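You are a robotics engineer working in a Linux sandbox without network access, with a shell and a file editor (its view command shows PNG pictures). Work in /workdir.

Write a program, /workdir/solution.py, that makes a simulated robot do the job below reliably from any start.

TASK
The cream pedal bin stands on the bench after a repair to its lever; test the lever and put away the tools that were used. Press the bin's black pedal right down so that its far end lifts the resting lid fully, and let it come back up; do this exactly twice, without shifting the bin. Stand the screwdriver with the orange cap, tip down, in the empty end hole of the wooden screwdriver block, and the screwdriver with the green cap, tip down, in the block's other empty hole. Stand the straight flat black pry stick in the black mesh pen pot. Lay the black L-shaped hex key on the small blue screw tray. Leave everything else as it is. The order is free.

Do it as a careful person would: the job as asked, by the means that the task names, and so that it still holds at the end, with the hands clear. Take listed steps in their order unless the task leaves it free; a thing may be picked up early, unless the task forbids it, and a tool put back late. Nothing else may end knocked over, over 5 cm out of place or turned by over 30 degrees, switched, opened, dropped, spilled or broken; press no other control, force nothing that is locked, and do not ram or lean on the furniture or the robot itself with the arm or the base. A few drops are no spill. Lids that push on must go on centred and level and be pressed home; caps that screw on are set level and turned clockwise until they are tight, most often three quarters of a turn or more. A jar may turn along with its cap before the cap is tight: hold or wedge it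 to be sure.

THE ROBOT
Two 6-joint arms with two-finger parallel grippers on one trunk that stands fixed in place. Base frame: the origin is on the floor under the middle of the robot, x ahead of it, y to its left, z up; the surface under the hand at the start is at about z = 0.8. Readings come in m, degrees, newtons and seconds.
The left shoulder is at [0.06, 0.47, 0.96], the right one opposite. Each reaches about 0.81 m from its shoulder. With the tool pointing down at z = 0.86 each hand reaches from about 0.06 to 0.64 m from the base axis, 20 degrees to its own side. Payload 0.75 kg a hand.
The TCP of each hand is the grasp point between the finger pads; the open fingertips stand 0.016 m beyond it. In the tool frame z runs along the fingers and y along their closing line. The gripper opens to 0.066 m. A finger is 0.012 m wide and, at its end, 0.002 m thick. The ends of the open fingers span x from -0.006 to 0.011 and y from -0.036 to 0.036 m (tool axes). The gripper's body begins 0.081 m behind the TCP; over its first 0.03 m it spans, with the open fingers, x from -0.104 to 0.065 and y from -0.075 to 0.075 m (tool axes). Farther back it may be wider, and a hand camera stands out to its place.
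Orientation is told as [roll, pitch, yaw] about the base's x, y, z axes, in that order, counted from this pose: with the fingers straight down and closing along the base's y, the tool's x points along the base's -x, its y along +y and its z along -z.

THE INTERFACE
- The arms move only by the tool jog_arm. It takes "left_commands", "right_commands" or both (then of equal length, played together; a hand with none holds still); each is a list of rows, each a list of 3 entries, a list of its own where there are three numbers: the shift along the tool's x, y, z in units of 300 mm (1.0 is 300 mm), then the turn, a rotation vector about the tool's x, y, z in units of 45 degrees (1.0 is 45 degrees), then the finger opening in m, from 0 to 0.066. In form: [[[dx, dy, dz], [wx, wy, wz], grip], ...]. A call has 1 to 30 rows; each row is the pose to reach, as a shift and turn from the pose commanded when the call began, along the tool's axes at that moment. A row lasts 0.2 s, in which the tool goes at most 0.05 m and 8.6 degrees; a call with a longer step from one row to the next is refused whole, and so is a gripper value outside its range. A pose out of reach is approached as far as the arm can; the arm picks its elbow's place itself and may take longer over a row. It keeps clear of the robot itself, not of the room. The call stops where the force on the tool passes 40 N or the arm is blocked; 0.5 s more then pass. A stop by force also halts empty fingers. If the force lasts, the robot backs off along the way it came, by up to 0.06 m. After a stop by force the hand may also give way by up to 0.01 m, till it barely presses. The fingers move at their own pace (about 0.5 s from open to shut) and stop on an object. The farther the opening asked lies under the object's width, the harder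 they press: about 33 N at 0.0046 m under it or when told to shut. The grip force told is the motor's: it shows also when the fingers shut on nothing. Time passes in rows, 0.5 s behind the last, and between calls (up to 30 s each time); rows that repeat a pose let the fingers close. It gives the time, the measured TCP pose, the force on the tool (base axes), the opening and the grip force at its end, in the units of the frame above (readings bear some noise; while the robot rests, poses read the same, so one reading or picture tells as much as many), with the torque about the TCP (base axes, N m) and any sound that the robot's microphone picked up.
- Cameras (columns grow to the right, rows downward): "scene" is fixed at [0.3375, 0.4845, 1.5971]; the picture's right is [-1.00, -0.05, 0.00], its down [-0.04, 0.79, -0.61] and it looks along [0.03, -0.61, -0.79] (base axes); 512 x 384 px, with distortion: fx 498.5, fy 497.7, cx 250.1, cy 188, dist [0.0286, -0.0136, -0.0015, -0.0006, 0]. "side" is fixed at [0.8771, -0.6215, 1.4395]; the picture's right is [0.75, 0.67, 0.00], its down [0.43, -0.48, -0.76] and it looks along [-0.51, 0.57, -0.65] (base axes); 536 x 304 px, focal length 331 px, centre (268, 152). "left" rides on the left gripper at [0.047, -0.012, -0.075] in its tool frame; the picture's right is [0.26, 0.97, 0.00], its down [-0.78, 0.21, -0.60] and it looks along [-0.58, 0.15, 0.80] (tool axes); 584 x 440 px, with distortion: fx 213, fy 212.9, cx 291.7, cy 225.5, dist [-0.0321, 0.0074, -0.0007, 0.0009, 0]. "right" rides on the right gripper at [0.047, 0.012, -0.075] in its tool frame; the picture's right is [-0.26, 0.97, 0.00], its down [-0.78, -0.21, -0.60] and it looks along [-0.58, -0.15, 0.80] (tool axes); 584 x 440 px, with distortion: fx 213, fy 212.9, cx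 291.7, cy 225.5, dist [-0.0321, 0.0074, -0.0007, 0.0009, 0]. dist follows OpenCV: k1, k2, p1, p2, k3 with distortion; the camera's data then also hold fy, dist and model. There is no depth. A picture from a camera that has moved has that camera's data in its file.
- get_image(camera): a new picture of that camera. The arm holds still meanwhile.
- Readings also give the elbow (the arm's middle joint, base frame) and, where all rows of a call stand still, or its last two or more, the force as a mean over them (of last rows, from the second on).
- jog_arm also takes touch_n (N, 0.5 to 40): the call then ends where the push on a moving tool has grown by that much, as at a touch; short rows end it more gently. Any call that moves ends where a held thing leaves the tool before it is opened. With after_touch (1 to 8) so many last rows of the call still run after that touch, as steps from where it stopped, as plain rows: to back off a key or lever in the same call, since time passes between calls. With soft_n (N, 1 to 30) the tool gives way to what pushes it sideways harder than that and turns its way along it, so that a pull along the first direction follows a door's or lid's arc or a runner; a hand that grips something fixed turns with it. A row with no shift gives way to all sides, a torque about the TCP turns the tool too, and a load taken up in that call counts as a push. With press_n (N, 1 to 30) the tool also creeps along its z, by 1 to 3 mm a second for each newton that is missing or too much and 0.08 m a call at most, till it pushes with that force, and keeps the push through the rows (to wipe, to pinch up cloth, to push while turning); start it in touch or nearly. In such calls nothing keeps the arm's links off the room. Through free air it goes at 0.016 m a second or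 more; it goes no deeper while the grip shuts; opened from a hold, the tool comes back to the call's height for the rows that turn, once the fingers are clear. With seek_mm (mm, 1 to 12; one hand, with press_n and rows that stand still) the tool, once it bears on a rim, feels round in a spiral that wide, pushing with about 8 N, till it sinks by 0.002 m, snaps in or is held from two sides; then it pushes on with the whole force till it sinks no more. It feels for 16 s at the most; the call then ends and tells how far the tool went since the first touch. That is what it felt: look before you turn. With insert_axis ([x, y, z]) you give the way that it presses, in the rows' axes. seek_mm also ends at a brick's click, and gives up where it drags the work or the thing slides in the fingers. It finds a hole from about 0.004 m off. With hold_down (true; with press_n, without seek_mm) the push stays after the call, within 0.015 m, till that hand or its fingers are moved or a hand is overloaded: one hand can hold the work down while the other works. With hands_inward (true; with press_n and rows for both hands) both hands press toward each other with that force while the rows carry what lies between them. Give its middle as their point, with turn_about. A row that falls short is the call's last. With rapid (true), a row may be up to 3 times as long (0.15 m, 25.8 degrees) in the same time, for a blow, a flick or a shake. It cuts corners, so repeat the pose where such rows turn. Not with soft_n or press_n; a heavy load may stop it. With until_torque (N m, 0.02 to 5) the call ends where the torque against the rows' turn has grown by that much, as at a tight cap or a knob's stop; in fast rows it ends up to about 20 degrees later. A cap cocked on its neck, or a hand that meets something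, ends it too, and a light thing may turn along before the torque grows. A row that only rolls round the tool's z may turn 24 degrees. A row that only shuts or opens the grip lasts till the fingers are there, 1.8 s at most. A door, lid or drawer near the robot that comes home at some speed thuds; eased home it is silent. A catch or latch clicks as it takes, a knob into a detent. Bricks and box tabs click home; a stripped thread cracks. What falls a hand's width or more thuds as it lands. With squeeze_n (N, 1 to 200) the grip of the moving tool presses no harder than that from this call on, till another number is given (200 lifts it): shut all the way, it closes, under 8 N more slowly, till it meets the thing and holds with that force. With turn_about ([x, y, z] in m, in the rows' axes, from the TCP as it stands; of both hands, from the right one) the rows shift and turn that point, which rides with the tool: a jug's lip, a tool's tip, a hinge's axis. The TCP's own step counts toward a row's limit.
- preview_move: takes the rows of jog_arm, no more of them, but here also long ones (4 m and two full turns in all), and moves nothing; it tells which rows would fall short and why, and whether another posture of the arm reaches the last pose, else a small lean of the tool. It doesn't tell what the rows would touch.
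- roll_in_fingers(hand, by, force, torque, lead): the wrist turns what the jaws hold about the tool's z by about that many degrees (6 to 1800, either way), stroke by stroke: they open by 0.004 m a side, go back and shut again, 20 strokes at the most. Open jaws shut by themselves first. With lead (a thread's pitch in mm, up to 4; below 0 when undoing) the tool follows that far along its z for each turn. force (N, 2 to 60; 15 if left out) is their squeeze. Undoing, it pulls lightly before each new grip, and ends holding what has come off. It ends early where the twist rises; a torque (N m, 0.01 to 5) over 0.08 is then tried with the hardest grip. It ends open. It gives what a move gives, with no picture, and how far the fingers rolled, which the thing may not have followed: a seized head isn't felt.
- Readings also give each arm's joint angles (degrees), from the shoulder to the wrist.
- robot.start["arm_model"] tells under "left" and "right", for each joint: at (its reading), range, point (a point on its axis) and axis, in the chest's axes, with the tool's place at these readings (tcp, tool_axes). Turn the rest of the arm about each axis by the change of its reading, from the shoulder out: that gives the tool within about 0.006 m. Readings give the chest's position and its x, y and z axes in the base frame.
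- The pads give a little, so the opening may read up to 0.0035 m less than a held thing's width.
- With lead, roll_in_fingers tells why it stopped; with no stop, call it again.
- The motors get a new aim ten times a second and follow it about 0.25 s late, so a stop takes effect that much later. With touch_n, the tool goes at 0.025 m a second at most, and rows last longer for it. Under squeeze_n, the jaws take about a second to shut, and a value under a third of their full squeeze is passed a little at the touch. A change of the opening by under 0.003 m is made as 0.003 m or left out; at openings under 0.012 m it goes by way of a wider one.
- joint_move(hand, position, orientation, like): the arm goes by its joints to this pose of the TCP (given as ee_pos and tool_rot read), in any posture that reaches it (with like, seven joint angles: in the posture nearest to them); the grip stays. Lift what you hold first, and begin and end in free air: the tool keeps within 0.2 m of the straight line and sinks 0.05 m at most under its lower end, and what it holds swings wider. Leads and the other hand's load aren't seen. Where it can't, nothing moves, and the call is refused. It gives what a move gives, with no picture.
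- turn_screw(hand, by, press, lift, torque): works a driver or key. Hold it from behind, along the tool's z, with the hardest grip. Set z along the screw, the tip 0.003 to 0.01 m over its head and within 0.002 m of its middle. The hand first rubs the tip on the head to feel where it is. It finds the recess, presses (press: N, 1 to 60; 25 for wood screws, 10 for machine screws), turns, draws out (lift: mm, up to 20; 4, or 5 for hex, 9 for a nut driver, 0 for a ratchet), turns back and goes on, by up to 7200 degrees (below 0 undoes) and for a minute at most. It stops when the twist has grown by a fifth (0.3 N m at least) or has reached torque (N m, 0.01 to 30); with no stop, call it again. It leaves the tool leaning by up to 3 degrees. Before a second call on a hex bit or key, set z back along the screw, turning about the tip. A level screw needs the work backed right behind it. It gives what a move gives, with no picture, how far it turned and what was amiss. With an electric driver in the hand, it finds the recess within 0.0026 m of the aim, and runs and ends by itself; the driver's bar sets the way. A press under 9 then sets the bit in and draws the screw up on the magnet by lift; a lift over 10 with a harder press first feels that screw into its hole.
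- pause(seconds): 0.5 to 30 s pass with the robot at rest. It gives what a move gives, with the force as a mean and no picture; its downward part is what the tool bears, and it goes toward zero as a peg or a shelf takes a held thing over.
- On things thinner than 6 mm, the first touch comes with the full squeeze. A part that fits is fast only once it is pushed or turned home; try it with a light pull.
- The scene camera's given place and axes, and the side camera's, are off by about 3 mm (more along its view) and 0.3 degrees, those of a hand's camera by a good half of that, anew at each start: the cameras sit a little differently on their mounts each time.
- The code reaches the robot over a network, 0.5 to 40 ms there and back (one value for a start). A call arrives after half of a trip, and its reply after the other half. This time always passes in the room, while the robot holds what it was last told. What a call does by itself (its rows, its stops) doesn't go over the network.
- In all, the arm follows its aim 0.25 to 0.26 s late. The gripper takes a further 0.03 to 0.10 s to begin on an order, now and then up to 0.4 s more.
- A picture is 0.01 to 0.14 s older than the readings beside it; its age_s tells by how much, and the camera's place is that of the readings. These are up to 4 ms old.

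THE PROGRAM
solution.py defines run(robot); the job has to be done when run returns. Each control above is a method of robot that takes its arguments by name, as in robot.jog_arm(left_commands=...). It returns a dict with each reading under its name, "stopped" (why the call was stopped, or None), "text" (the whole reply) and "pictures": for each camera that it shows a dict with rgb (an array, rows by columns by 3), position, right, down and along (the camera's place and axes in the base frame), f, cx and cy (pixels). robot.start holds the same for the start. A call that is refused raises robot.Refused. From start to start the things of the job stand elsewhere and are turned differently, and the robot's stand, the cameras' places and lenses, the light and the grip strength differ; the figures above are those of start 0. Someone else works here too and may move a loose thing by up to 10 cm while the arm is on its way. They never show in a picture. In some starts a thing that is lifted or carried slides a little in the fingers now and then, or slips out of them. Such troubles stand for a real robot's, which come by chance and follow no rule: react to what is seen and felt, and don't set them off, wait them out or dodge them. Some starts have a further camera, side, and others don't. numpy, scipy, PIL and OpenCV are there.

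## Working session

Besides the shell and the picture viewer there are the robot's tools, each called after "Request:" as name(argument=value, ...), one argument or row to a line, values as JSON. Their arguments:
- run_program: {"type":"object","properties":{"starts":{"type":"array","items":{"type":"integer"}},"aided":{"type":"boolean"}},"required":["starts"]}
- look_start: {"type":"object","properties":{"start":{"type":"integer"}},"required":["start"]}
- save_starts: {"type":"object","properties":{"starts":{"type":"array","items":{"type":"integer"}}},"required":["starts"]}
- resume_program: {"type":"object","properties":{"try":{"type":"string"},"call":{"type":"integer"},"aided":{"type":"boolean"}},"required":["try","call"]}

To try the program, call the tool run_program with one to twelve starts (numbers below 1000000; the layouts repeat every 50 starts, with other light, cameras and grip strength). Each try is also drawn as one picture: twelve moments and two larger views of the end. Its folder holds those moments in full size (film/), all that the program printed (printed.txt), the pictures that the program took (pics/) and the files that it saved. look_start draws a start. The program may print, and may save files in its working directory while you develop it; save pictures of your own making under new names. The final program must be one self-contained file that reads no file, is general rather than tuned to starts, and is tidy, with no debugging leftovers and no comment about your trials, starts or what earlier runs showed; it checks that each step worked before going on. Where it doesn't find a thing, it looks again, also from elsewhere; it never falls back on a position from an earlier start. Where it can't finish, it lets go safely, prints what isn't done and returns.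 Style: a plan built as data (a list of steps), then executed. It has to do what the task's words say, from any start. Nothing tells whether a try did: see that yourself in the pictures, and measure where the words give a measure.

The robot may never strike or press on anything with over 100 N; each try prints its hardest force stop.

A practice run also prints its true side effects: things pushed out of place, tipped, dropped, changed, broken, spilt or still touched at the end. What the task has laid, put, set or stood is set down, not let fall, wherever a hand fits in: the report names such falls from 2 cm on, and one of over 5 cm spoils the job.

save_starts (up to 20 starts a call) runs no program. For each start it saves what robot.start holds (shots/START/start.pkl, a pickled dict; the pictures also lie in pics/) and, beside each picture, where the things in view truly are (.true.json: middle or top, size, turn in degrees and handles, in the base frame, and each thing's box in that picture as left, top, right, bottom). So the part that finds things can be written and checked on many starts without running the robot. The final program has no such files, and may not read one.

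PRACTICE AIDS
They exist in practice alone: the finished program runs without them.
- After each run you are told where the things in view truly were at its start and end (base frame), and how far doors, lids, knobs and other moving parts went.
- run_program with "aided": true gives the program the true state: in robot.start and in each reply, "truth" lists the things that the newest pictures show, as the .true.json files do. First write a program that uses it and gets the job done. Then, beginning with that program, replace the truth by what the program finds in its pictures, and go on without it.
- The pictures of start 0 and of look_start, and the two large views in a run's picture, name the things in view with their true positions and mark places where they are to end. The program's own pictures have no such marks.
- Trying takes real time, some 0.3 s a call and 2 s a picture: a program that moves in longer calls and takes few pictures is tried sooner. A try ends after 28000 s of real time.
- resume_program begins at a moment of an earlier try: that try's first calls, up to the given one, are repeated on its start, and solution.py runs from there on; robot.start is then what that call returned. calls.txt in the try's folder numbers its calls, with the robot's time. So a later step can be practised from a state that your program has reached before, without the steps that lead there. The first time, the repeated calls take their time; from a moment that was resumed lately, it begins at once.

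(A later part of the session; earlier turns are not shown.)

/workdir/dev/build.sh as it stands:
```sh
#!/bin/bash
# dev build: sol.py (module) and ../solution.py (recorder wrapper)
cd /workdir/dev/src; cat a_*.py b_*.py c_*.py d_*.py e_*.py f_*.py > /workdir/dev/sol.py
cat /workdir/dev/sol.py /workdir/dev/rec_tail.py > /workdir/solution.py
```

View /workdir/dev/s0.png

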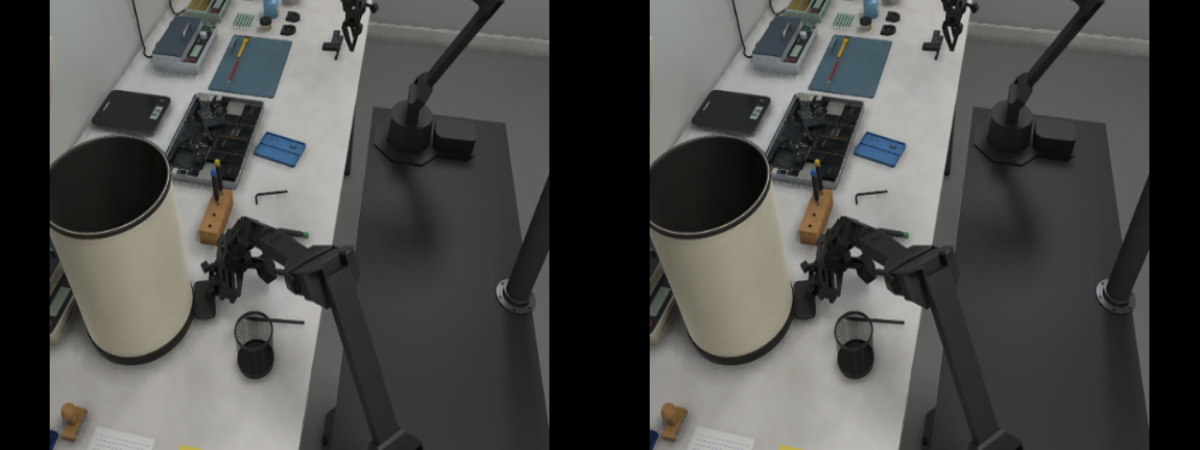

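Request:
run_program(
  starts=[502,505,508,511,516,520,526,529,533,537,540,549],
)

```text
start 502: the program ran to its end; ended at 456 s after 358 calls; force stops 1, the hardest at 40 N; side effects: none; picture: runs/030_start502/film.png
truly, at the start (base frame, m): star driver middle [0.302, -0.03, 0.807], turned -90.0 degrees; orange driver's hole top [0.51, -0.096, 0.805], turned -90.0 degrees; five point driver middle [0.322, -0.15, 0.807], turned -90.0 degrees; green driver's hole top [0.51, -0.132, 0.805], turned -90.0 degrees; nylon pry stick middle [0.354, 0.053, 0.802], turned 146.0 degrees; pen pot middle [0.263, 0.235, 0.849], turned -164.0 degrees; hex key middle [0.276, -0.271, 0.802], turned -4.0 degrees; screw tray middle [0.39, -0.469, 0.804], turned -106.0 degrees; pedal middle [0.469, 0.079, 0.839], turned to -0.0 degrees (shut 0.0, open 6.0); flat driver middle [0.511, -0.204, 0.872], turned -90.0 degrees; cross driver middle [0.511, -0.168, 0.872], turned -90.0 degrees; battery link middle [0.404, -0.508, 0.804], turned -98.0 degrees; driver block middle [0.51, -0.15, 0.821], turned -90.0 degrees; laptop middle [0.613, -0.45, 0.813], turned -90.0 degrees; pedal bin lid middle [0.609, 0.13, 1.163], turned to -0.0 degrees (shut 0.0, open 94.0); laptop lid middle [0.611, -0.45, 0.802], turned to -0.0 degrees (shut 0.0, open 125.0)
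truly, at the end (base frame, m): star driver middle [0.507, -0.099, 0.872], turned 96.0 degrees; orange driver's hole top [0.508, -0.097, 0.805], turned -89.0 degrees; five point driver middle [0.509, -0.135, 0.872], turned 82.0 degrees; green driver's hole top [0.509, -0.133, 0.805], turned -89.0 degrees; nylon pry stick middle [0.261, 0.227, 0.863], turned -111.0 degrees; pen pot middle [0.263, 0.235, 0.849], turned -164.0 degrees; hex key middle [0.379, -0.467, 0.805], turned -126.0 degrees; screw tray middle [0.388, -0.467, 0.804], turned -106.0 degrees; pedal middle [0.469, 0.078, 0.839], turned to -0.0 degrees (shut 0.0, open 6.0); battery link middle [0.403, -0.507, 0.804], turned -98.0 degrees; fault note middle [0.4, 0.4, 0.8], turned -90.0 degrees; index card middle [0.54, 0.415, 0.801], turned 0.0 degrees; flat driver middle [0.512, -0.205, 0.872], turned -89.0 degrees; laptop middle [0.613, -0.45, 0.813], turned -90.0 degrees; cross driver middle [0.511, -0.168, 0.872], turned -89.0 degrees
truly, parts that move: pedal turns from 0 (shut) to 6 (open) degrees: -0 at the start, -0 to 6.5 on the way, -0 at the end; pedal bin lid turns from 0 (shut) to 94 (open) degrees: -0 at the start, -0 to 3.2 on the way, -0 at the end; laptop lid turns from 0 (shut) to 125 (open) degrees: -0 at the start, -0 to -0 on the way, -0 at the end

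start 505: the program ran to its end; ended at 477 s after 375 calls; force stops 0; side effects: none; picture: runs/030_start505/film.png
truly, at the start (base frame, m): star driver middle [0.353, 0.02, 0.807], turned -90.0 degrees; orange driver's hole top [0.56, -0.046, 0.805], turned -90.0 degrees; five point driver middle [0.372, -0.1, 0.807], turned -90.0 degrees; green driver's hole top [0.56, -0.082, 0.805], turned -90.0 degrees; nylon pry stick middle [0.355, 0.13, 0.802], turned 46.0 degrees; pen pot middle [0.331, 0.248, 0.849], turned 164.0 degrees; hex key middle [0.262, -0.2, 0.802], turned -92.0 degrees; screw tray middle [0.39, -0.405, 0.804], turned 59.0 degrees; pedal middle [0.519, 0.129, 0.839], turned to -0.0 degrees (shut 0.0, open 6.0); cross driver middle [0.561, -0.118, 0.872], turned -90.0 degrees; flat driver middle [0.561, -0.154, 0.872], turned -90.0 degrees; battery link middle [0.387, -0.364, 0.804], turned 67.0 degrees; driver block middle [0.56, -0.1, 0.821], turned -90.0 degrees; pedal bin lid middle [0.659, 0.18, 1.163], turned to -0.0 degrees (shut 0.0, open 94.0)
truly, at the end (base frame, m): star driver middle [0.554, -0.048, 0.872], turned 86.0 degrees; orange driver's hole top [0.555, -0.047, 0.805], turned -88.0 degrees; five point driver middle [0.555, -0.082, 0.872], turned 91.0 degrees; green driver's hole top [0.556, -0.083, 0.805], turned -88.0 degrees; nylon pry stick middle [0.331, 0.24, 0.863], turned 62.0 degrees; pen pot middle [0.331, 0.248, 0.849], turned 164.0 degrees; hex key middle [0.414, -0.426, 0.805], turned -141.0 degrees; screw tray middle [0.383, -0.402, 0.804], turned 59.0 degrees; pedal middle [0.519, 0.128, 0.839], turned to -0.0 degrees (shut 0.0, open 6.0); battery link middle [0.38, -0.361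, 0.804], turned 67.0 degrees; fault note middle [0.45, 0.45, 0.8], turned -90.0 degrees; index card middle [0.59, 0.465, 0.801], turned 0.0 degrees
truly, parts that move: pedal turns from 0 (shut) to 6 (open) degrees: -0 at the start, -0 to 6.5 on the way, -0 at the end; pedal bin lid turns from 0 (shut) to 94 (open) degrees: -0 at the start, -0 to 3.6 on the way, -0 at the end; laptop lid turns from 0 (shut) to 125 (open) degrees: -0 at the start, -0 to -0 on the way, -0 at the end

start 508: the program ran to its end; ended at 515 s after 388 calls; force stops 0; side effects: none; picture: runs/030_start508/film.png
truly, at the start (base frame, m): star driver middle [0.352, -0.03, 0.807], turned -90.0 degrees; orange driver's hole top [0.56, -0.096, 0.805], turned -90.0 degrees; five point driver middle [0.372, -0.15, 0.807], turned -90.0 degrees; green driver's hole top [0.56, -0.132, 0.805], turned -90.0 degrees; nylon pry stick middle [0.274, 0.07, 0.802], turned 110.0 degrees; pen pot middle [0.374, 0.097, 0.849], turned -19.0 degrees; hex key middle [0.338, -0.191, 0.802], turned -1.0 degrees; screw tray middle [0.362, -0.412, 0.804], turned 111.0 degrees; pedal middle [0.519, 0.079, 0.839], turned to -0.0 degrees (shut 0.0, open 6.0); flat driver middle [0.561, -0.204, 0.872], turned -90.0 degrees; cross driver middle [0.561, -0.168, 0.872], turned -90.0 degrees; battery link middle [0.327, -0.389, 0.804], turned 119.0 degrees; pedal bin lid middle [0.659, 0.13, 1.163], turned to -0.0 degrees (shut 0.0, open 94.0); driver block middle [0.56, -0.15, 0.821], turned -90.0 degrees; pedal bin middle [0.66, 0.13, 0.972], turned -70.0 degrees
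truly, at the end (base frame, m): star driver middle [0.556, -0.099, 0.872], turned 87.0 degrees; orange driver's hole top [0.557, -0.098, 0.805], turned -88.0 degrees; five point driver middle [0.561, -0.135, 0.872], turned 77.0 degrees; green driver's hole top [0.558, -0.134, 0.805], turned -88.0 degrees; nylon pry stick middle [0.381, 0.1, 0.863], turned 26.0 degrees; pen pot middle [0.374, 0.097, 0.849], turned -19.0 degrees; hex key middle [0.396, -0.401, 0.805], turned -88.0 degrees; screw tray middle [0.358, -0.412, 0.804], turned 111.0 degrees; pedal middle [0.52, 0.08, 0.839], turned to -0.0 degrees (shut 0.0, open 6.0); battery link middle [0.324, -0.389, 0.804], turned 119.0 degrees; fault note middle [0.45, 0.4, 0.8], turned -90.0 degrees; flat driver middle [0.562, -0.206, 0.872], turned -88.0 degrees
truly, parts that move: pedal turns from 0 (shut) to 6 (open) degrees: -0 at the start, -0 to 6.5 on the way, -0 at the end; pedal bin lid turns from 0 (shut) to 94 (open) degrees: -0 at the start, -0 to 15.8 on the way, -0 at the end; laptop lid turns from 0 (shut) to 125 (open) degrees: -0 at the start, -0 to -0 on the way, -0 at the end
Trouble while trying to lay the hex key on the screw tray: the fingers did not close on the hex key.

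start 511: the program ran to its end; ended at 468 s after 378 calls; force stops 0; side effects: none; picture: runs/030_start511/film.png
truly, at the start (base frame, m): star driver middle [0.353, 0.02, 0.807], turned -90.0 degrees; orange driver's hole top [0.56, -0.046, 0.805], turned -90.0 degrees; five point driver middle [0.372, -0.1, 0.807], turned -90.0 degrees; green driver's hole top [0.56, -0.082, 0.805], turned -90.0 degrees; nylon pry stick middle [0.318, 0.172, 0.802], turned -44.0 degrees; pen pot middle [0.283, 0.337, 0.849], turned 108.0 degrees; hex key middle [0.288, -0.27, 0.802], turned -161.0 degrees; screw tray middle [0.423, -0.327, 0.804], turned -1.0 degrees; pedal middle [0.519, 0.129, 0.839], turned to -0.0 degrees (shut 0.0, open 6.0); flat driver middle [0.561, -0.154, 0.872], turned -90.0 degrees; cross driver middle [0.561, -0.118, 0.872], turned -90.0 degrees; battery link middle [0.457, -0.304, 0.804], turned 7.0 degrees; driver block middle [0.56, -0.1, 0.821], turned -90.0 degrees; pedal bin lid middle [0.659, 0.18, 1.163], turned to -0.0 degrees (shut 0.0, open 94.0); pedal bin middle [0.66, 0.18, 0.972], turned -70.0 degrees
truly, at the end (base frame, m): star driver middle [0.559, -0.049, 0.872], turned 93.0 degrees; orange driver's hole top [0.559, -0.047, 0.805], turned -90.0 degrees; five point driver middle [0.557, -0.085, 0.872], turned 89.0 degrees; green driver's hole top [0.56, -0.083, 0.805], turned -90.0 degrees; nylon pry stick middle [0.286, 0.336, 0.863], turned 70.0 degrees; pen pot middle [0.287, 0.344, 0.849], turned 108.0 degrees; hex key middle [0.416, -0.367, 0.805], turned 158.0 degrees; screw tray middle [0.419, -0.33, 0.804], turned -1.0 degrees; pedal middle [0.519, 0.128, 0.839], turned to -0.0 degrees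 (shut 0.0, open 6.0); fault note middle [0.45, 0.45, 0.8], turned -90.0 degrees; index card middle [0.59, 0.465, 0.801], turned 0.0 degrees
truly, parts that move: pedal turns from 0 (shut) to 6 (open) degrees: -0 at the start, -0 to 6.5 on the way, -0 at the end; pedal bin lid turns from 0 (shut) to 94 (open) degrees: -0 at the start, -0 to 7.8 on the way, -0 at the end; laptop lid turns from 0 (shut) to 125 (open) degrees: -0 at the start, -0 to -0 on the way, -0 at the end

start 516: the program ran to its end; ended at 477 s after 378 calls; force stops 0; side effects: none; picture: runs/030_start516/film.png
truly, at the start (base frame, m): star driver middle [0.303, -0.03, 0.807], turned -90.0 degrees; orange driver's hole top [0.51, -0.096, 0.805], turned -90.0 degrees; five point driver middle [0.323, -0.15, 0.807], turned -90.0 degrees; green driver's hole top [0.51, -0.132, 0.805], turned -90.0 degrees; nylon pry stick middle [0.215, 0.079, 0.802], turned 78.0 degrees; pen pot middle [0.316, 0.25, 0.849], turned -136.0 degrees; hex key middle [0.294, -0.34, 0.802], turned -176.0 degrees; screw tray middle [0.382, -0.463, 0.804], turned 21.0 degrees; pedal middle [0.469, 0.079, 0.839], turned to -0.0 degrees (shut 0.0, open 6.0); flat driver middle [0.511, -0.204, 0.872], turned -90.0 degrees; cross driver middle [0.511, -0.168, 0.872], turned -90.0 degrees; pedal bin lid middle [0.609, 0.13, 1.163], turned to -0.0 degrees (shut 0.0, open 94.0); driver block middle [0.51, -0.15, 0.821], turned -90.0 degrees; pedal bin middle [0.61, 0.13, 0.972], turned -70.0 degrees; battery link middle [0.405, -0.429, 0.804], turned 29.0 degrees
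truly, at the end (base frame, m): star driver middle [0.508, -0.094, 0.872], turned 67.0 degrees; orange driver's hole top [0.51, -0.096, 0.805], turned -90.0 degrees; five point driver middle [0.508, -0.131, 0.872], turned 67.0 degrees; green driver's hole top [0.51, -0.132, 0.805], turned -90.0 degrees; nylon pry stick middle [0.316, 0.243, 0.863], turned -91.0 degrees; pen pot middle [0.316, 0.251, 0.849], turned -136.0 degrees; hex key middle [0.393, -0.5, 0.805], turned -178.0 degrees; screw tray middle [0.381, -0.465, 0.804], turned 20.0 degrees; pedal middle [0.469, 0.078, 0.839], turned to -0.0 degrees (shut 0.0, open 6.0); battery link middle [0.405, -0.431, 0.804], turned 28.0 degrees; fault note middle [0.4, 0.4, 0.8], turned -90.0 degrees; flat driver middle [0.511, -0.204, 0.872], turned -90.0 degrees; index card middle [0.54, 0.415, 0.801], turned 0.0 degrees; laptop middle [0.613, -0.45, 0.813], turned -90.0 degrees; cross driver middle [0.511, -0.168, 0.872], turned -90.0 degrees
truly, parts that move: pedal turns from 0 (shut) to 6 (open) degrees: -0 at the start, -0 to 6.5 on the way, -0 at the end; pedal bin lid turns from 0 (shut) to 94 (open) degrees: -0 at the start, -0 to 4.5 on the way, -0 at the end; laptop lid turns from 0 (shut) to 125 (open) degrees: -0 at the start, -0 to -0 on the way, -0 at the end
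Trouble while trying to lay the hex key on the screw tray: the right arm stopped in row 5 (right hand): the held thing left the tool; the commanded pose is now the measured one.

start 520: the program ran to its end; ended at 465 s after 353 calls; force stops 0; side effects: none; picture: runs/030_start520/film.png
truly, at the start (base frame, m): star driver middle [0.353, 0.02, 0.807], turned -90.0 degrees; orange driver's hole top [0.56, -0.046, 0.805], turned -90.0 degrees; five point driver middle [0.372, -0.1, 0.807], turned -90.0 degrees; green driver's hole top [0.56, -0.082, 0.805], turned -90.0 degrees; nylon pry stick middle [0.294, 0.127, 0.802], turned 11.0 degrees; pen pot middle [0.37, 0.304, 0.849], turned -137.0 degrees; hex key middle [0.426, -0.23, 0.802], turned -69.0 degrees; screw tray middle [0.365, -0.37, 0.804], turned 155.0 degrees; pedal middle [0.519, 0.129, 0.839], turned to -0.0 degrees (shut 0.0, open 6.0); flat driver middle [0.561, -0.154, 0.872], turned -90.0 degrees; cross driver middle [0.561, -0.118, 0.872], turned -90.0 degrees; battery link middle [0.324, -0.377, 0.804], turned 163.0 degrees; driver block middle [0.56, -0.1, 0.821], turned -90.0 degrees; pedal bin lid middle [0.659, 0.18, 1.163], turned to -0.0 degrees (shut 0.0, open 94.0); pedal bin middle [0.66, 0.18, 0.972], turned -70.0 degrees
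truly, at the end (base frame, m): star driver middle [0.554, -0.049, 0.872], turned 95.0 degrees; orange driver's hole top [0.555, -0.049, 0.805], turned -88.0 degrees; five point driver middle [0.559, -0.086, 0.872], turned 85.0 degrees; green driver's hole top [0.556, -0.085, 0.805], turned -88.0 degrees; nylon pry stick middle [0.376, 0.309, 0.863], turned 46.0 degrees; pen pot middle [0.37, 0.304, 0.849], turned -137.0 degrees; hex key middle [0.381, -0.339, 0.805], turned -44.0 degrees; screw tray middle [0.362, -0.373, 0.804], turned 155.0 degrees; pedal middle [0.519, 0.128, 0.839], turned to -0.0 degrees (shut 0.0, open 6.0); battery link middle [0.321, -0.38, 0.804], turned 163.0 degrees; fault note middle [0.45, 0.45, 0.8], turned -90.0 degrees; index card middle [0.59, 0.465, 0.801], turned 0.0 degrees
truly, parts that move: pedal turns from 0 (shut) to 6 (open) degrees: -0 at the start, -0 to 6.5 on the way, -0 at the end; pedal bin lid turns from 0 (shut) to 94 (open) degrees: -0 at the start, -0 to 8.5 on the way, -0 at the end; laptop lid turns from 0 (shut) to 125 (open) degrees: -0 at the start, -0 to -0 on the way, -0 at the end

start 526: the program ran to its end; ended at 467 s after 360 calls; force stops 0; side effects: none; picture: runs/030_start526/film.png
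truly, at the start (base frame, m): star driver middle [0.353, 0.02, 0.807], turned -90.0 degrees; orange driver's hole top [0.56, -0.046, 0.805], turned -90.0 degrees; five point driver middle [0.373, -0.1, 0.807], turned -90.0 degrees; green driver's hole top [0.56, -0.082, 0.805], turned -90.0 degrees; nylon pry stick middle [0.273, -0.072, 0.802], turned -87.0 degrees; pen pot middle [0.367, 0.232, 0.849], turned 41.0 degrees; hex key middle [0.343, -0.173, 0.802], turned 141.0 degrees; screw tray middle [0.359, -0.373, 0.804], turned 159.0 degrees; pedal middle [0.519, 0.129, 0.839], turned to -0.0 degrees (shut 0.0, open 6.0); flat driver middle [0.561, -0.154, 0.872], turned -90.0 degrees; cross driver middle [0.561, -0.118, 0.872], turned -90.0 degrees; battery link middle [0.319, -0.383, 0.804], turned 167.0 degrees; pedal bin lid middle [0.659, 0.18, 1.163], turned to -0.0 degrees (shut 0.0, open 94.0); driver block middle [0.56, -0.1, 0.821], turned -90.0 degrees; pedal bin middle [0.66, 0.18, 0.972], turned -70.0 degrees
truly, at the end (base frame, m): star driver middle [0.558, -0.047, 0.872], turned 89.0 degrees; orange driver's hole top [0.561, -0.046, 0.805], turned -90.0 degrees; five point driver middle [0.558, -0.084, 0.872], turned 84.0 degrees; green driver's hole top [0.561, -0.082, 0.805], turned -90.0 degrees; nylon pry stick middle [0.37, 0.238, 0.862], turned -135.0 degrees; pen pot middle [0.367, 0.232, 0.849], turned 41.0 degrees; hex key middle [0.376, -0.338, 0.805], turned -41.0 degrees; screw tray middle [0.357, -0.375, 0.804], turned 159.0 degrees; pedal middle [0.519, 0.128, 0.839], turned to -0.0 degrees (shut 0.0, open 6.0); battery link middle [0.317, -0.384, 0.804], turned 167.0 degrees; fault note middle [0.45, 0.45, 0.8], turned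 -90.0 degrees; index card middle [0.59, 0.465, 0.801], turned 0.0 degrees
truly, parts that move: pedal turns from 0 (shut) to 6 (open) degrees: -0 at the start, -0 to 6.5 on the way, -0 at the end; pedal bin lid turns from 0 (shut) to 94 (open) degrees: -0 at the start, -0 to 3.8 on the way, -0 at the end; laptop lid turns from 0 (shut) to 125 (open) degrees: -0 at the start, -0 to -0 on the way, -0 at the end

start 529: the program ran to its end; ended at 461 s after 348 calls; force stops 0; side effects: none; picture: runs/030_start529/film.png
truly, at the start (base frame, m): star driver middle [0.353, 0.12, 0.807], turned -90.0 degrees; orange driver's hole top [0.56, 0.054, 0.805], turned -90.0 degrees; five point driver middle [0.373, 0.0, 0.807], turned -90.0 degrees; green driver's hole top [0.56, 0.018, 0.805], turned -90.0 degrees; nylon pry stick middle [0.375, 0.195, 0.802], turned -174.0 degrees; pen pot middle [0.419, 0.364, 0.849], turned -86.0 degrees; hex key middle [0.277, -0.069, 0.788], turned 170.0 degrees; screw tray middle [0.409, -0.258, 0.804], turned 60.0 degrees; pedal middle [0.519, 0.229, 0.839], turned to -0.0 degrees (shut 0.0, open 6.0); pedal bin lid middle [0.659, 0.28, 1.163], turned to -0.0 degrees (shut 0.0, open 94.0); flat driver middle [0.561, -0.054, 0.872], turned -90.0 degrees; battery link middle [0.405, -0.217, 0.804], turned 68.0 degrees; cross driver middle [0.561, -0.018, 0.872], turned -90.0 degrees; pedal bin middle [0.66, 0.28, 0.972], turned -70.0 degrees; driver block middle [0.56, 0.0, 0.821], turned -90.0 degrees; fault note middle [0.45, 0.55, 0.8], turned -90.0 degrees
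truly, at the end (base frame, m): star driver middle [0.566, 0.051, 0.872], turned 72.0 degrees; orange driver's hole top [0.568, 0.052, 0.805], turned -92.0 degrees; five point driver middle [0.565, 0.014, 0.872], turned 86.0 degrees; green driver's hole top [0.567, 0.016, 0.805], turned -92.0 degrees; nylon pry stick middle [0.435, 0.383, 0.872], turned 58.0 degrees; pen pot middle [0.419, 0.364, 0.849], turned -86.0 degrees; hex key middle [0.414, -0.259, 0.805], turned 41.0 degrees; screw tray middle [0.409, -0.257, 0.804], turned 60.0 degrees; pedal middle [0.519, 0.229, 0.839], turned to -0.0 degrees (shut 0.0, open 6.0); fault note middle [0.45, 0.55, 0.8], turned -90.0 degrees; battery link middle [0.405, -0.216, 0.804], turned 68.0 degrees; pedal bin lid middle [0.659, 0.28, 1.163], turned to -0.0 degrees (shut 0.0, open 94.0)
truly, parts that move: pedal turns from 0 (shut) to 6 (open) degrees: -0 at the start, -0 to 6.5 on the way, -0 at the end; pedal bin lid turns from 0 (shut) to 94 (open) degrees: -0 at the start, -0 to 21.7 on the way, -0 at the end; laptop lid turns from 0 (shut) to 125 (open) degrees: -0 at the start, -0 to -0 on the way, -0 at the end

start 533: the program ran to its end; ended at 450 s after 342 calls; force stops 0; side effects: none; picture: runs/030_start533/film.png
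truly, at the start (base frame, m): star driver middle [0.352, -0.03, 0.807], turned -90.0 degrees; orange driver's hole top [0.56, -0.096, 0.805], turned -90.0 degrees; five point driver middle [0.372, -0.15, 0.807], turned -90.0 degrees; green driver's hole top [0.56, -0.132, 0.805], turned -90.0 degrees; nylon pry stick middle [0.268, 0.061, 0.802], turned 113.0 degrees; pen pot middle [0.427, 0.091, 0.849], turned -175.0 degrees; hex key middle [0.401, -0.287, 0.802], turned -4.0 degrees; screw tray middle [0.457, -0.41, 0.804], turned -83.0 degrees; pedal middle [0.519, 0.079, 0.839], turned to -0.0 degrees (shut 0.0, open 6.0); flat driver middle [0.561, -0.204, 0.872], turned -90.0 degrees; cross driver middle [0.561, -0.168, 0.872], turned -90.0 degrees; pedal bin lid middle [0.659, 0.13, 1.163], turned to -0.0 degrees (shut 0.0, open 94.0); driver block middle [0.56, -0.15, 0.821], turned -90.0 degrees; battery link middle [0.485, -0.441, 0.804], turned -75.0 degrees; pedal bin middle [0.66, 0.13, 0.972], turned -70.0 degrees
truly, at the end (base frame, m): star driver middle [0.558, -0.097, 0.872], turned 78.0 degrees; orange driver's hole top [0.556, -0.099, 0.805], turned -88.0 degrees; five point driver middle [0.557, -0.132, 0.872], turned 76.0 degrees; green driver's hole top [0.557, -0.135, 0.805], turned -88.0 degrees; nylon pry stick middle [0.435, 0.091, 0.863], turned 8.0 degrees; pen pot middle [0.427, 0.091, 0.849], turned -175.0 degrees; hex key middle [0.445, -0.414, 0.805], turned -103.0 degrees; screw tray middle [0.454, -0.409, 0.804], turned -83.0 degrees; pedal middle [0.519, 0.079, 0.839], turned to -0.0 degrees (shut 0.0, open 6.0); battery link middle [0.483, -0.441, 0.804], turned -75.0 degrees; index card middle [0.59, 0.415, 0.801],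 turned 0.0 degrees
truly, parts that move: pedal turns from 0 (shut) to 6 (open) degrees: -0 at the start, -0 to 6.5 on the way, -0 at the end; pedal bin lid turns from 0 (shut) to 94 (open) degrees: -0 at the start, -0 to 12.1 on the way, -0 at the end; laptop lid turns from 0 (shut) to 125 (open) degrees: -0 at the start, -0 to -0 on the way, -0 at the end

start 537: the program ran to its end; ended at 450 s after 347 calls; force stops 0; side effects: none; picture: runs/030_start537/film.png
truly, at the start (base frame, m): star driver middle [0.353, 0.02, 0.807], turned -90.0 degrees; orange driver's hole top [0.56, -0.046, 0.805], turned -90.0 degrees; five point driver middle [0.373, -0.1, 0.807], turned -90.0 degrees; green driver's hole top [0.56, -0.082, 0.805], turned -90.0 degrees; nylon pry stick middle [0.32, 0.101, 0.802], turned -18.0 degrees; pen pot middle [0.322, 0.2, 0.849], turned -11.0 degrees; hex key middle [0.273, -0.192, 0.802], turned 116.0 degrees; screw tray middle [0.36, -0.374, 0.804], turned 33.0 degrees; pedal middle [0.519, 0.129, 0.839], turned to -0.0 degrees (shut 0.0, open 6.0); flat driver middle [0.561, -0.154, 0.872], turned -90.0 degrees; battery link middle [0.375, -0.335, 0.804], turned 41.0 degrees; cross driver middle [0.561, -0.118, 0.872], turned -90.0 degrees; driver block middle [0.56, -0.1, 0.821], turned -90.0 degrees; pedal bin lid middle [0.659, 0.18, 1.163], turned to -0.0 degrees (shut 0.0, open 94.0); laptop middle [0.663, -0.4, 0.813], turned -90.0 degrees; pedal bin middle [0.66, 0.18, 0.972], turned -70.0 degrees
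truly, at the end (base frame, m): star driver middle [0.562, -0.048, 0.872], turned 90.0 degrees; orange driver's hole top [0.561, -0.046, 0.805], turned -90.0 degrees; five point driver middle [0.559, -0.084, 0.872], turned 85.0 degrees; green driver's hole top [0.561, -0.082, 0.805], turned -90.0 degrees; nylon pry stick middle [0.321, 0.193, 0.863], turned -91.0 degrees; pen pot middle [0.322, 0.201, 0.849], turned -11.0 degrees; hex key middle [0.377, -0.409, 0.805], turned -168.0 degrees; screw tray middle [0.36, -0.376, 0.804], turned 33.0 degrees; pedal middle [0.519, 0.128, 0.839], turned to -0.0 degrees (shut 0.0, open 6.0); battery link middle [0.375, -0.337, 0.804], turned 41.0 degrees
truly, parts that move: pedal turns from 0 (shut) to 6 (open) degrees: -0 at the start, -0 to 6.5 on the way, -0 at the end; pedal bin lid turns from 0 (shut) to 94 (open) degrees: -0 at the start, -0 to 29.6 on the way, -0 at the end; laptop lid turns from 0 (shut) to 125 (open) degrees: -0 at the start, -0 to -0 on the way, -0 at the end; glue drying box lid turns from 0 (shut) to 100 (open) degrees: -0 at the start, -0 to -0 on the way, -0 at the end

start 540: the program ran to its end; ended at 461 s after 371 calls; force stops 0; side effects: none; picture: runs/030_start540/film.png
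truly, at the start (base frame, m): star driver middle [0.303, 0.07, 0.807], turned -90.0 degrees; orange driver's hole top [0.51, 0.004, 0.805], turned -90.0 degrees; five point driver middle [0.322, -0.05, 0.807], turned -90.0 degrees; green driver's hole top [0.51, -0.032, 0.805], turned -90.0 degrees; nylon pry stick middle [0.29, 0.188, 0.802], turned 83.0 degrees; pen pot middle [0.293, 0.395, 0.849], turned -110.0 degrees; hex key middle [0.264, -0.132, 0.802], turned 111.0 degrees; screw tray middle [0.328, -0.287, 0.804], turned 149.0 degrees; pedal middle [0.469, 0.179, 0.839], turned to -0.0 degrees (shut 0.0, open 6.0); flat driver middle [0.511, -0.104, 0.872], turned -90.0 degrees; cross driver middle [0.511, -0.068, 0.872], turned -90.0 degrees; pedal bin lid middle [0.609, 0.23, 1.163], turned to -0.0 degrees (shut 0.0, open 94.0); battery link middle [0.286, -0.29, 0.804], turned 157.0 degrees; driver block middle [0.51, -0.05, 0.821], turned -90.0 degrees; pedal bin middle [0.61, 0.23, 0.972], turned -70.0 degrees
truly, at the end (base frame, m): star driver middle [0.507, 0.003, 0.872], turned 64.0 degrees; orange driver's hole top [0.509, 0.004, 0.805], turned -89.0 degrees; five point driver middle [0.513, -0.033, 0.872], turned 97.0 degrees; green driver's hole top [0.509, -0.032, 0.805], turned -89.0 degrees; nylon pry stick middle [0.295, 0.387, 0.863], turned -103.0 degrees; pen pot middle [0.293, 0.395, 0.849], turned -110.0 degrees; hex key middle [0.35, -0.256, 0.805], turned -51.0 degrees; screw tray middle [0.325, -0.29, 0.804], turned 149.0 degrees; pedal middle [0.469, 0.178, 0.839], turned to -0.0 degrees (shut 0.0, open 6.0); fault note middle [0.4, 0.5, 0.8], turned -90.0 degrees; battery link middle [0.284, -0.293, 0.804], turned 157.0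 degrees; pedal bin lid middle [0.609, 0.229, 1.163], turned to -0.0 degrees (shut 0.0, open 94.0); laptop middle [0.613, -0.35, 0.813], turned -90.0 degrees
truly, parts that move: pedal turns from 0 (shut) to 6 (open) degrees: -0 at the start, -0 to 6.5 on the way, -0 at the end; pedal bin lid turns from 0 (shut) to 94 (open) degrees: -0 at the start, -0 to 8 on the way, -0 at the end; laptop lid turns from 0 (shut) to 125 (open) degrees: -0 at the start, -0 to -0 on the way, -0 at the end

start 549: the program ran to its end; ended at 502 s after 355 calls; force stops 0; side effects: none; picture: runs/030_start549/film.png
truly, at the start (base frame, m): star driver middle [0.353, -0.03, 0.807], turned -90.0 degrees; orange driver's hole top [0.56, -0.096, 0.805], turned -90.0 degrees; five point driver middle [0.373, -0.15, 0.807], turned -90.0 degrees; green driver's hole top [0.56, -0.132, 0.805], turned -90.0 degrees; nylon pry stick middle [0.307, 0.106, 0.802], turned -159.0 degrees; pen pot middle [0.405, 0.225, 0.849], turned 106.0 degrees; hex key middle [0.283, -0.211, 0.802], turned -174.0 degrees; screw tray middle [0.435, -0.288, 0.804], turned 100.0 degrees; pedal middle [0.519, 0.079, 0.839], turned to -0.0 degrees (shut 0.0, open 6.0); battery link middle [0.406, -0.259, 0.804], turned 108.0 degrees; cross driver middle [0.561, -0.168, 0.872], turned -90.0 degrees; flat driver middle [0.561, -0.204, 0.872], turned -90.0 degrees; pedal bin lid middle [0.659, 0.13, 1.163], turned to -0.0 degrees (shut 0.0, open 94.0); driver block middle [0.56, -0.15, 0.821], turned -90.0 degrees; pedal bin middle [0.66, 0.13, 0.972], turned -70.0 degrees
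truly, at the end (base frame, m): star driver middle [0.557, -0.102, 0.872], turned 78.0 degrees; orange driver's hole top [0.557, -0.101, 0.805], turned -88.0 degrees; five point driver middle [0.555, -0.137, 0.872], turned 81.0 degrees; green driver's hole top [0.558, -0.137, 0.805], turned -88.0 degrees; nylon pry stick middle [0.408, 0.22, 0.863], turned -62.0 degrees; pen pot middle [0.404, 0.227, 0.849], turned 107.0 degrees; hex key middle [0.47, -0.289, 0.81], turned -89.0 degrees; screw tray middle [0.422, -0.286, 0.804], turned 100.0 degrees; pedal middle [0.52, 0.078, 0.839], turned to -0.0 degrees (shut 0.0, open 6.0); battery link middle [0.393, -0.257, 0.804], turned 108.0 degrees
truly, parts that move: pedal turns from 0 (shut) to 6 (open) degrees: -0 at the start, -0 to 6.5 on the way, -0 at the end; pedal bin lid turns from 0 (shut) to 94 (open) degrees: -0 at the start, -0 to 8.2 on the way, -0 at the end; laptop lid turns from 0 (shut) to 125 (open) degrees: -0 at the start, -0 to -0 on the way, -0 at the end
```

View /workdir/runs/030_start549/film.png

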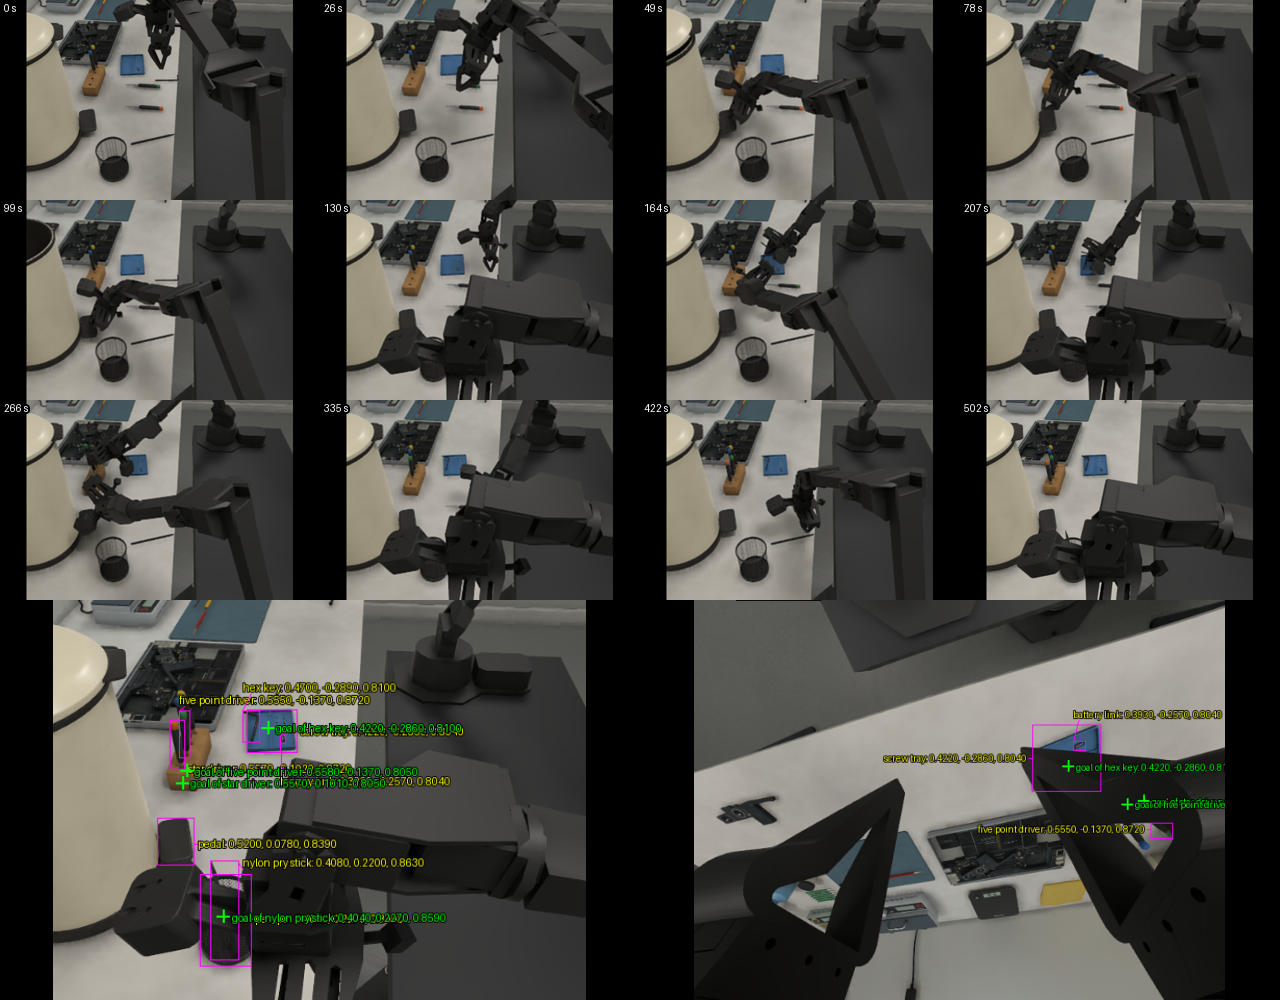

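```bash
cd /workdir; ls runs/030_start549/pics | grep png | tr '\n' ' '; echo; sed -n 84,165p runs/030_start549/calls.txt | awk '{printf "%s:%s:%s  ", $1,$2,substr($4,1,3)}'
```

```text
000_left.png 000_right.png 000_scene.png 000_side.png 004_right.png 007_right.png 009_right.png 013_left.png 016_left.png 018_left.png 021_left.png 028_left.png 060_left.png 064_left.png 069_left.png 101_left.png 106_right.png 109_right.png 111_right.png 130_right.png 133_right.png 137_left.png 139_left.png 143_left.png 151_right.png 157_right.png 178_right.png 182_right.png 186_right.png 188_right.png 205_right.png 209_right.png 211_right.png 214_left.png 217_left.png 224_right.png 244_right.png 248_right.png 253_right.png 255_right.png 274_right.png 277_right.png 279_right.png 283_left.png 295_right.png 315_right.png 319_right.png 324_left.png 326_left.png 342_left.png 346_left.png 349_left.png 352_right.png 359_left.png 390_left.png 394_left.png 
84:117.3:jog  85:122.6:jog  86:126.0:jog  87:126.0:get  88:129.9:jog  89:130.0:get  90:132.3:jog  91:132.4:get  92:134.9:jog  93:135.8:jog  94:137.4:jog  95:138.5:jog  96:140.1:jog  97:140.8:jog  98:141.6:jog  99:142.3:jog  100:143.0:jog  101:143.8:jog  102:144.5:jog  103:145.2:jog  104:146.0:jog  105:146.7:jog  106:148.5:jog  107:150.8:jog  108:150.9:get  109:155.2:jog  110:155.2:get  111:160.5:jog  112:163.8:jog  113:163.9:get  114:168.5:jog  115:168.5:get  116:173.4:jog  117:177.0:jog  118:177.0:get  119:181.9:jog  120:185.3:jog  121:186.5:jog  122:188.3:jog  123:189.5:jog  124:191.2:jog  125:191.3:get  126:192.9:jog  127:194.7:jog  128:195.8:jog  129:197.6:jog  130:197.6:get  131:198.4:jog  132:199.2:jog  133:199.9:jog  134:200.7:jog  135:201.4:jog  136:202.2:jog  137:202.9:jog  138:203.6:jog  139:204.4:jog  140:205.1:jog  141:205.8:jog  142:206.6:jog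  143:207.3:jog  144:208.1:jog  145:208.8:jog  146:209.6:jog  147:210.3:jog  148:211.1:jog  149:211.8:jog  150:211.8:get  151:213.7:jog  152:215.2:jog  153:217.1:jog  154:217.2:get  155:219.7:jog  156:224.3:jog  157:224.4:get  158:226.6:jog  159:226.6:get  160:228.5:jog  161:229.5:jog  162:231.2:jog  163:232.3:jog  164:234.1:jog  165:234.8:jog  
```

```bash
cd /workdir/runs/030_start549/pics; python - <<'E'
import cv2,numpy as np
names=['130_right','133_right','137_left','139_left','143_left','151_right','157_right','178_right','182_right']
ims=[]
for n in names:
    im=cv2.imread(n+'.png'); im=cv2.resize(im,(500,377)); cv2.putText(im,n,(5,20),0,0.6,(0,0,255),2); ims.append(im)
cv2.imwrite('/workdir/dev/s0.png',np.vstack([np.hstack(ims[i:i+3]) for i in (0,3,6)]))
E
```

```text
(no output)
```

View /workdir/dev/s0.png

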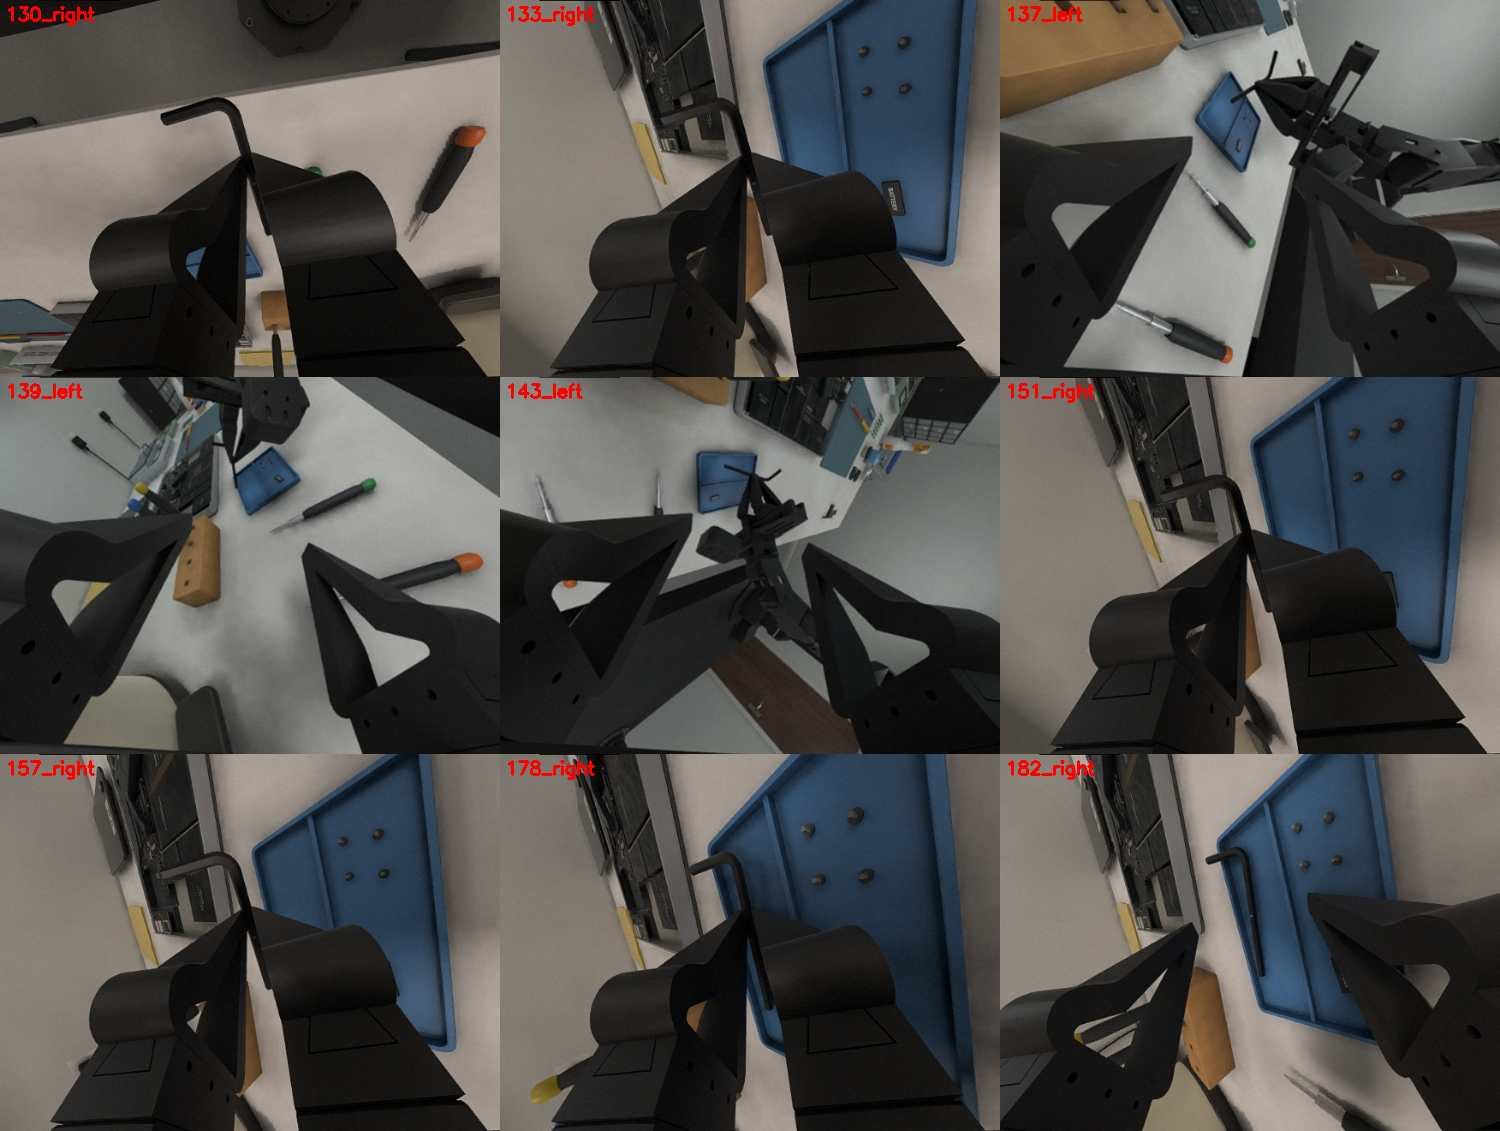

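```bash
cd /workdir/dev; bash build.sh; cat replay.py two.py droop.py; cat rec_tail.py
```

```text
from dbg import *; import io,contextlib
class Replay:
    class Refused(Exception): pass
    def __init__(s,L): s.L=L; s.k=0; s.start=L[0][2]
    def __getattr__(s,name):
        def call(**kw):
            s.k+=1
            if s.k>=len(s.L) or s.k>s.last: raise KeyboardInterrupt
            n,kw0,o=s.L[s.k]
            if n!=name: print('DIVERGED',s.k,n,name); raise KeyboardInterrupt
            return o
        return call
def replay(run,want,sc=1,last=None):
    ns={}; exec(open(f'/workdir/runs/{run}/solution.py').read(),ns)
    L=pickle.load(open(f'/workdir/runs/{run}/log.pkl','rb')); r=Replay(L); r.last=last or max(want); rec=ns['Recorder'](r); ims={}
    def on(w,v,k):
        if k in want: ims[k]=draw(w,v,sc); cv2.putText(ims[k],str(k),(5,20),0,0.7,(0,0,255),2)
    rec.on_view=on
    try:
        with contextlib.redirect_stdout(io.StringIO()): ns['real_run'](rec)
    except KeyboardInterrupt: pass
    return [ims[k] for k in want if k in ims],rec
if __name__=='__main__':
    want=[int(a) for a in sys.argv[2:]]; sc=int(os.environ.get('SC',1)); ims,_=replay(sys.argv[1],want,sc); sheet(ims,min(len(ims),3 if sc==1 else 2))
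from replay import *
ims=[]
for a in sys.argv[1:]:
    run,ks=a.split(':'); ims+=replay(run,[int(k) for k in ks.split(',')],1)[0]
sheet(ims,min(len(ims),3))
import sys,pickle,io,contextlib,numpy as np,sol
np.set_printoptions(suppress=True,precision=3,linewidth=200)
for run in sys.argv[1:]:
    L=pickle.load(open(f'/workdir/runs/{run}/log.pkl','rb'))
    w=sol.World(); w.debug_log=lambda *a:None; w.note(L[0][2]); out=[]
    key=w.things['hex key']; n=0
    def see(k,side,pic):
        b=io.StringIO()
        with contextlib.redirect_stdout(b): s=w.see(w.view(side,pic))
        if key in s: out.append(f"{k}{'D' if 'droop' in b.getvalue() else ''}:{'hang' if abs(key.pose()[2,2])<0.5 else 'flat'}{key.likeness:.2f}")
    for side in sol.SIDES: see(0,side,L[0][2]['pictures'][side])
    grips=0
    for k,(name,kw,o) in enumerate(L[1:],1):
        if name=='jog_arm':
            w.note(o)
            rows=kw.get('left_commands') or kw.get('right_commands')
            if 0.015<rows[-1][2]<0.03: break
        elif kw['camera'] in sol.SIDES: see(k,kw['camera'],o['pictures'][kw['camera']])
    print(run,' '.join(out),key.pose()[:3,3],key.pose()[:3,0],flush=True)


class Recorder:
    on_view = None

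    def __init__(self, robot):
        self.robot, self.start, self.Refused = robot, robot.start, robot.Refused
        self.log, self.words, self.pics = [("start", {}, robot.start)], [], 0

    def __getattr__(self, name):
        def call(**kw):
            o = getattr(self.robot, name)(**kw)
            self.log.append((name, kw, o))
            if o.get("stopped"):
                print("   STOP", o["stopped"][:150])
            return o
        return call

    def attach(self, job):
        w = job.world
        self.job = job

        def log(view, thing, vis, found):
            n = thing.name[:4]
            if vis is None:
                self.words.append(f'?{n}{"+" if found else "-"}{thing.likeness:.2f}')
            elif vis >= 0.12:
                d = getattr(w, "debug", [0] * 6)
                self.words.append(f'{n} {vis:.1f}/{d[5]:.1f}/{d[3]:.0f}{"" if found else "!!"}')
        w.debug_log = log
        see = w.see

        def seeing(view, *a, **k):
            self.words.clear()
            r = see(view, *a, **k)
            print(f"   [{len(self.log) - 1}] {view.camera.name}", " ".join(self.words))
            if self.on_view:
                self.on_view(w, view, len(self.log) - 1)
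            return r
        w.see = seeing


real_run = run
_print, _lines = print, []


def print(*a):
    text = " ".join(str(x) for x in a)
    _lines.append(text)
    if not text.startswith((" ", "==")) or "STOP" in text:
        _print(text)


def run(robot):
    import pickle
    np.set_printoptions(suppress=True, linewidth=200)
    rec = Recorder(robot)
    try:
        real_run(rec)
    finally:
        pickle.dump(rec.log, open("log.pkl", "wb"))
        open("debug.txt", "w").write("\n".join(_lines) + "\n")
```

Request:
run_program(
  starts=[549],
)

```text
start 549: the program ran to its end; ended at 491 s after 365 calls; force stops 0; side effects: none; picture: runs/031_start549/film.png
truly, at the start (base frame, m): star driver middle [0.353, -0.03, 0.807], turned -90.0 degrees; orange driver's hole top [0.56, -0.096, 0.805], turned -90.0 degrees; five point driver middle [0.373, -0.15, 0.807], turned -90.0 degrees; green driver's hole top [0.56, -0.132, 0.805], turned -90.0 degrees; nylon pry stick middle [0.307, 0.106, 0.802], turned -159.0 degrees; pen pot middle [0.405, 0.225, 0.849], turned 106.0 degrees; hex key middle [0.283, -0.211, 0.802], turned -174.0 degrees; screw tray middle [0.435, -0.288, 0.804], turned 100.0 degrees; pedal middle [0.519, 0.079, 0.839], turned to -0.0 degrees (shut 0.0, open 6.0); battery link middle [0.406, -0.259, 0.804], turned 108.0 degrees; cross driver middle [0.561, -0.168, 0.872], turned -90.0 degrees; flat driver middle [0.561, -0.204, 0.872], turned -90.0 degrees; pedal bin lid middle [0.659, 0.13, 1.163], turned to -0.0 degrees (shut 0.0, open 94.0); driver block middle [0.56, -0.15, 0.821], turned -90.0 degrees; pedal bin middle [0.66, 0.13, 0.972], turned -70.0 degrees
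truly, at the end (base frame, m): star driver middle [0.56, -0.088, 0.872], turned 90.0 degrees; orange driver's hole top [0.563, -0.089, 0.805], turned -90.0 degrees; five point driver middle [0.565, -0.128, 0.872], turned 68.0 degrees; green driver's hole top [0.563, -0.125, 0.805], turned -90.0 degrees; nylon pry stick middle [0.399, 0.225, 0.863], turned 3.0 degrees; pen pot middle [0.391, 0.226, 0.849], turned 107.0 degrees; hex key middle [0.467, -0.284, 0.81], turned -88.0 degrees; screw tray middle [0.42, -0.288, 0.804], turned 100.0 degrees; pedal middle [0.52, 0.078, 0.839], turned to -0.0 degrees (shut 0.0, open 6.0); fault note middle [0.45, 0.4, 0.8], turned -90.0 degrees; battery link middle [0.391, -0.259, 0.804], turned 108.0 degrees; index card middle [0.59, 0.415, 0.801], turned 0.0 degrees
truly, parts that move: pedal turns from 0 (shut) to 6 (open) degrees: -0 at the start, -0 to 6.5 on the way, -0 at the end; pedal bin lid turns from 0 (shut) to 94 (open) degrees: -0 at the start, -0 to 7.8 on the way, -0 at the end; laptop lid turns from 0 (shut) to 125 (open) degrees: -0 at the start, -0 to -0 on the way, -0 at the end
   STOP stopped in row 3 (right hand): it sank and bears again, or is held from two sides; the commanded pose is now the measured one
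```

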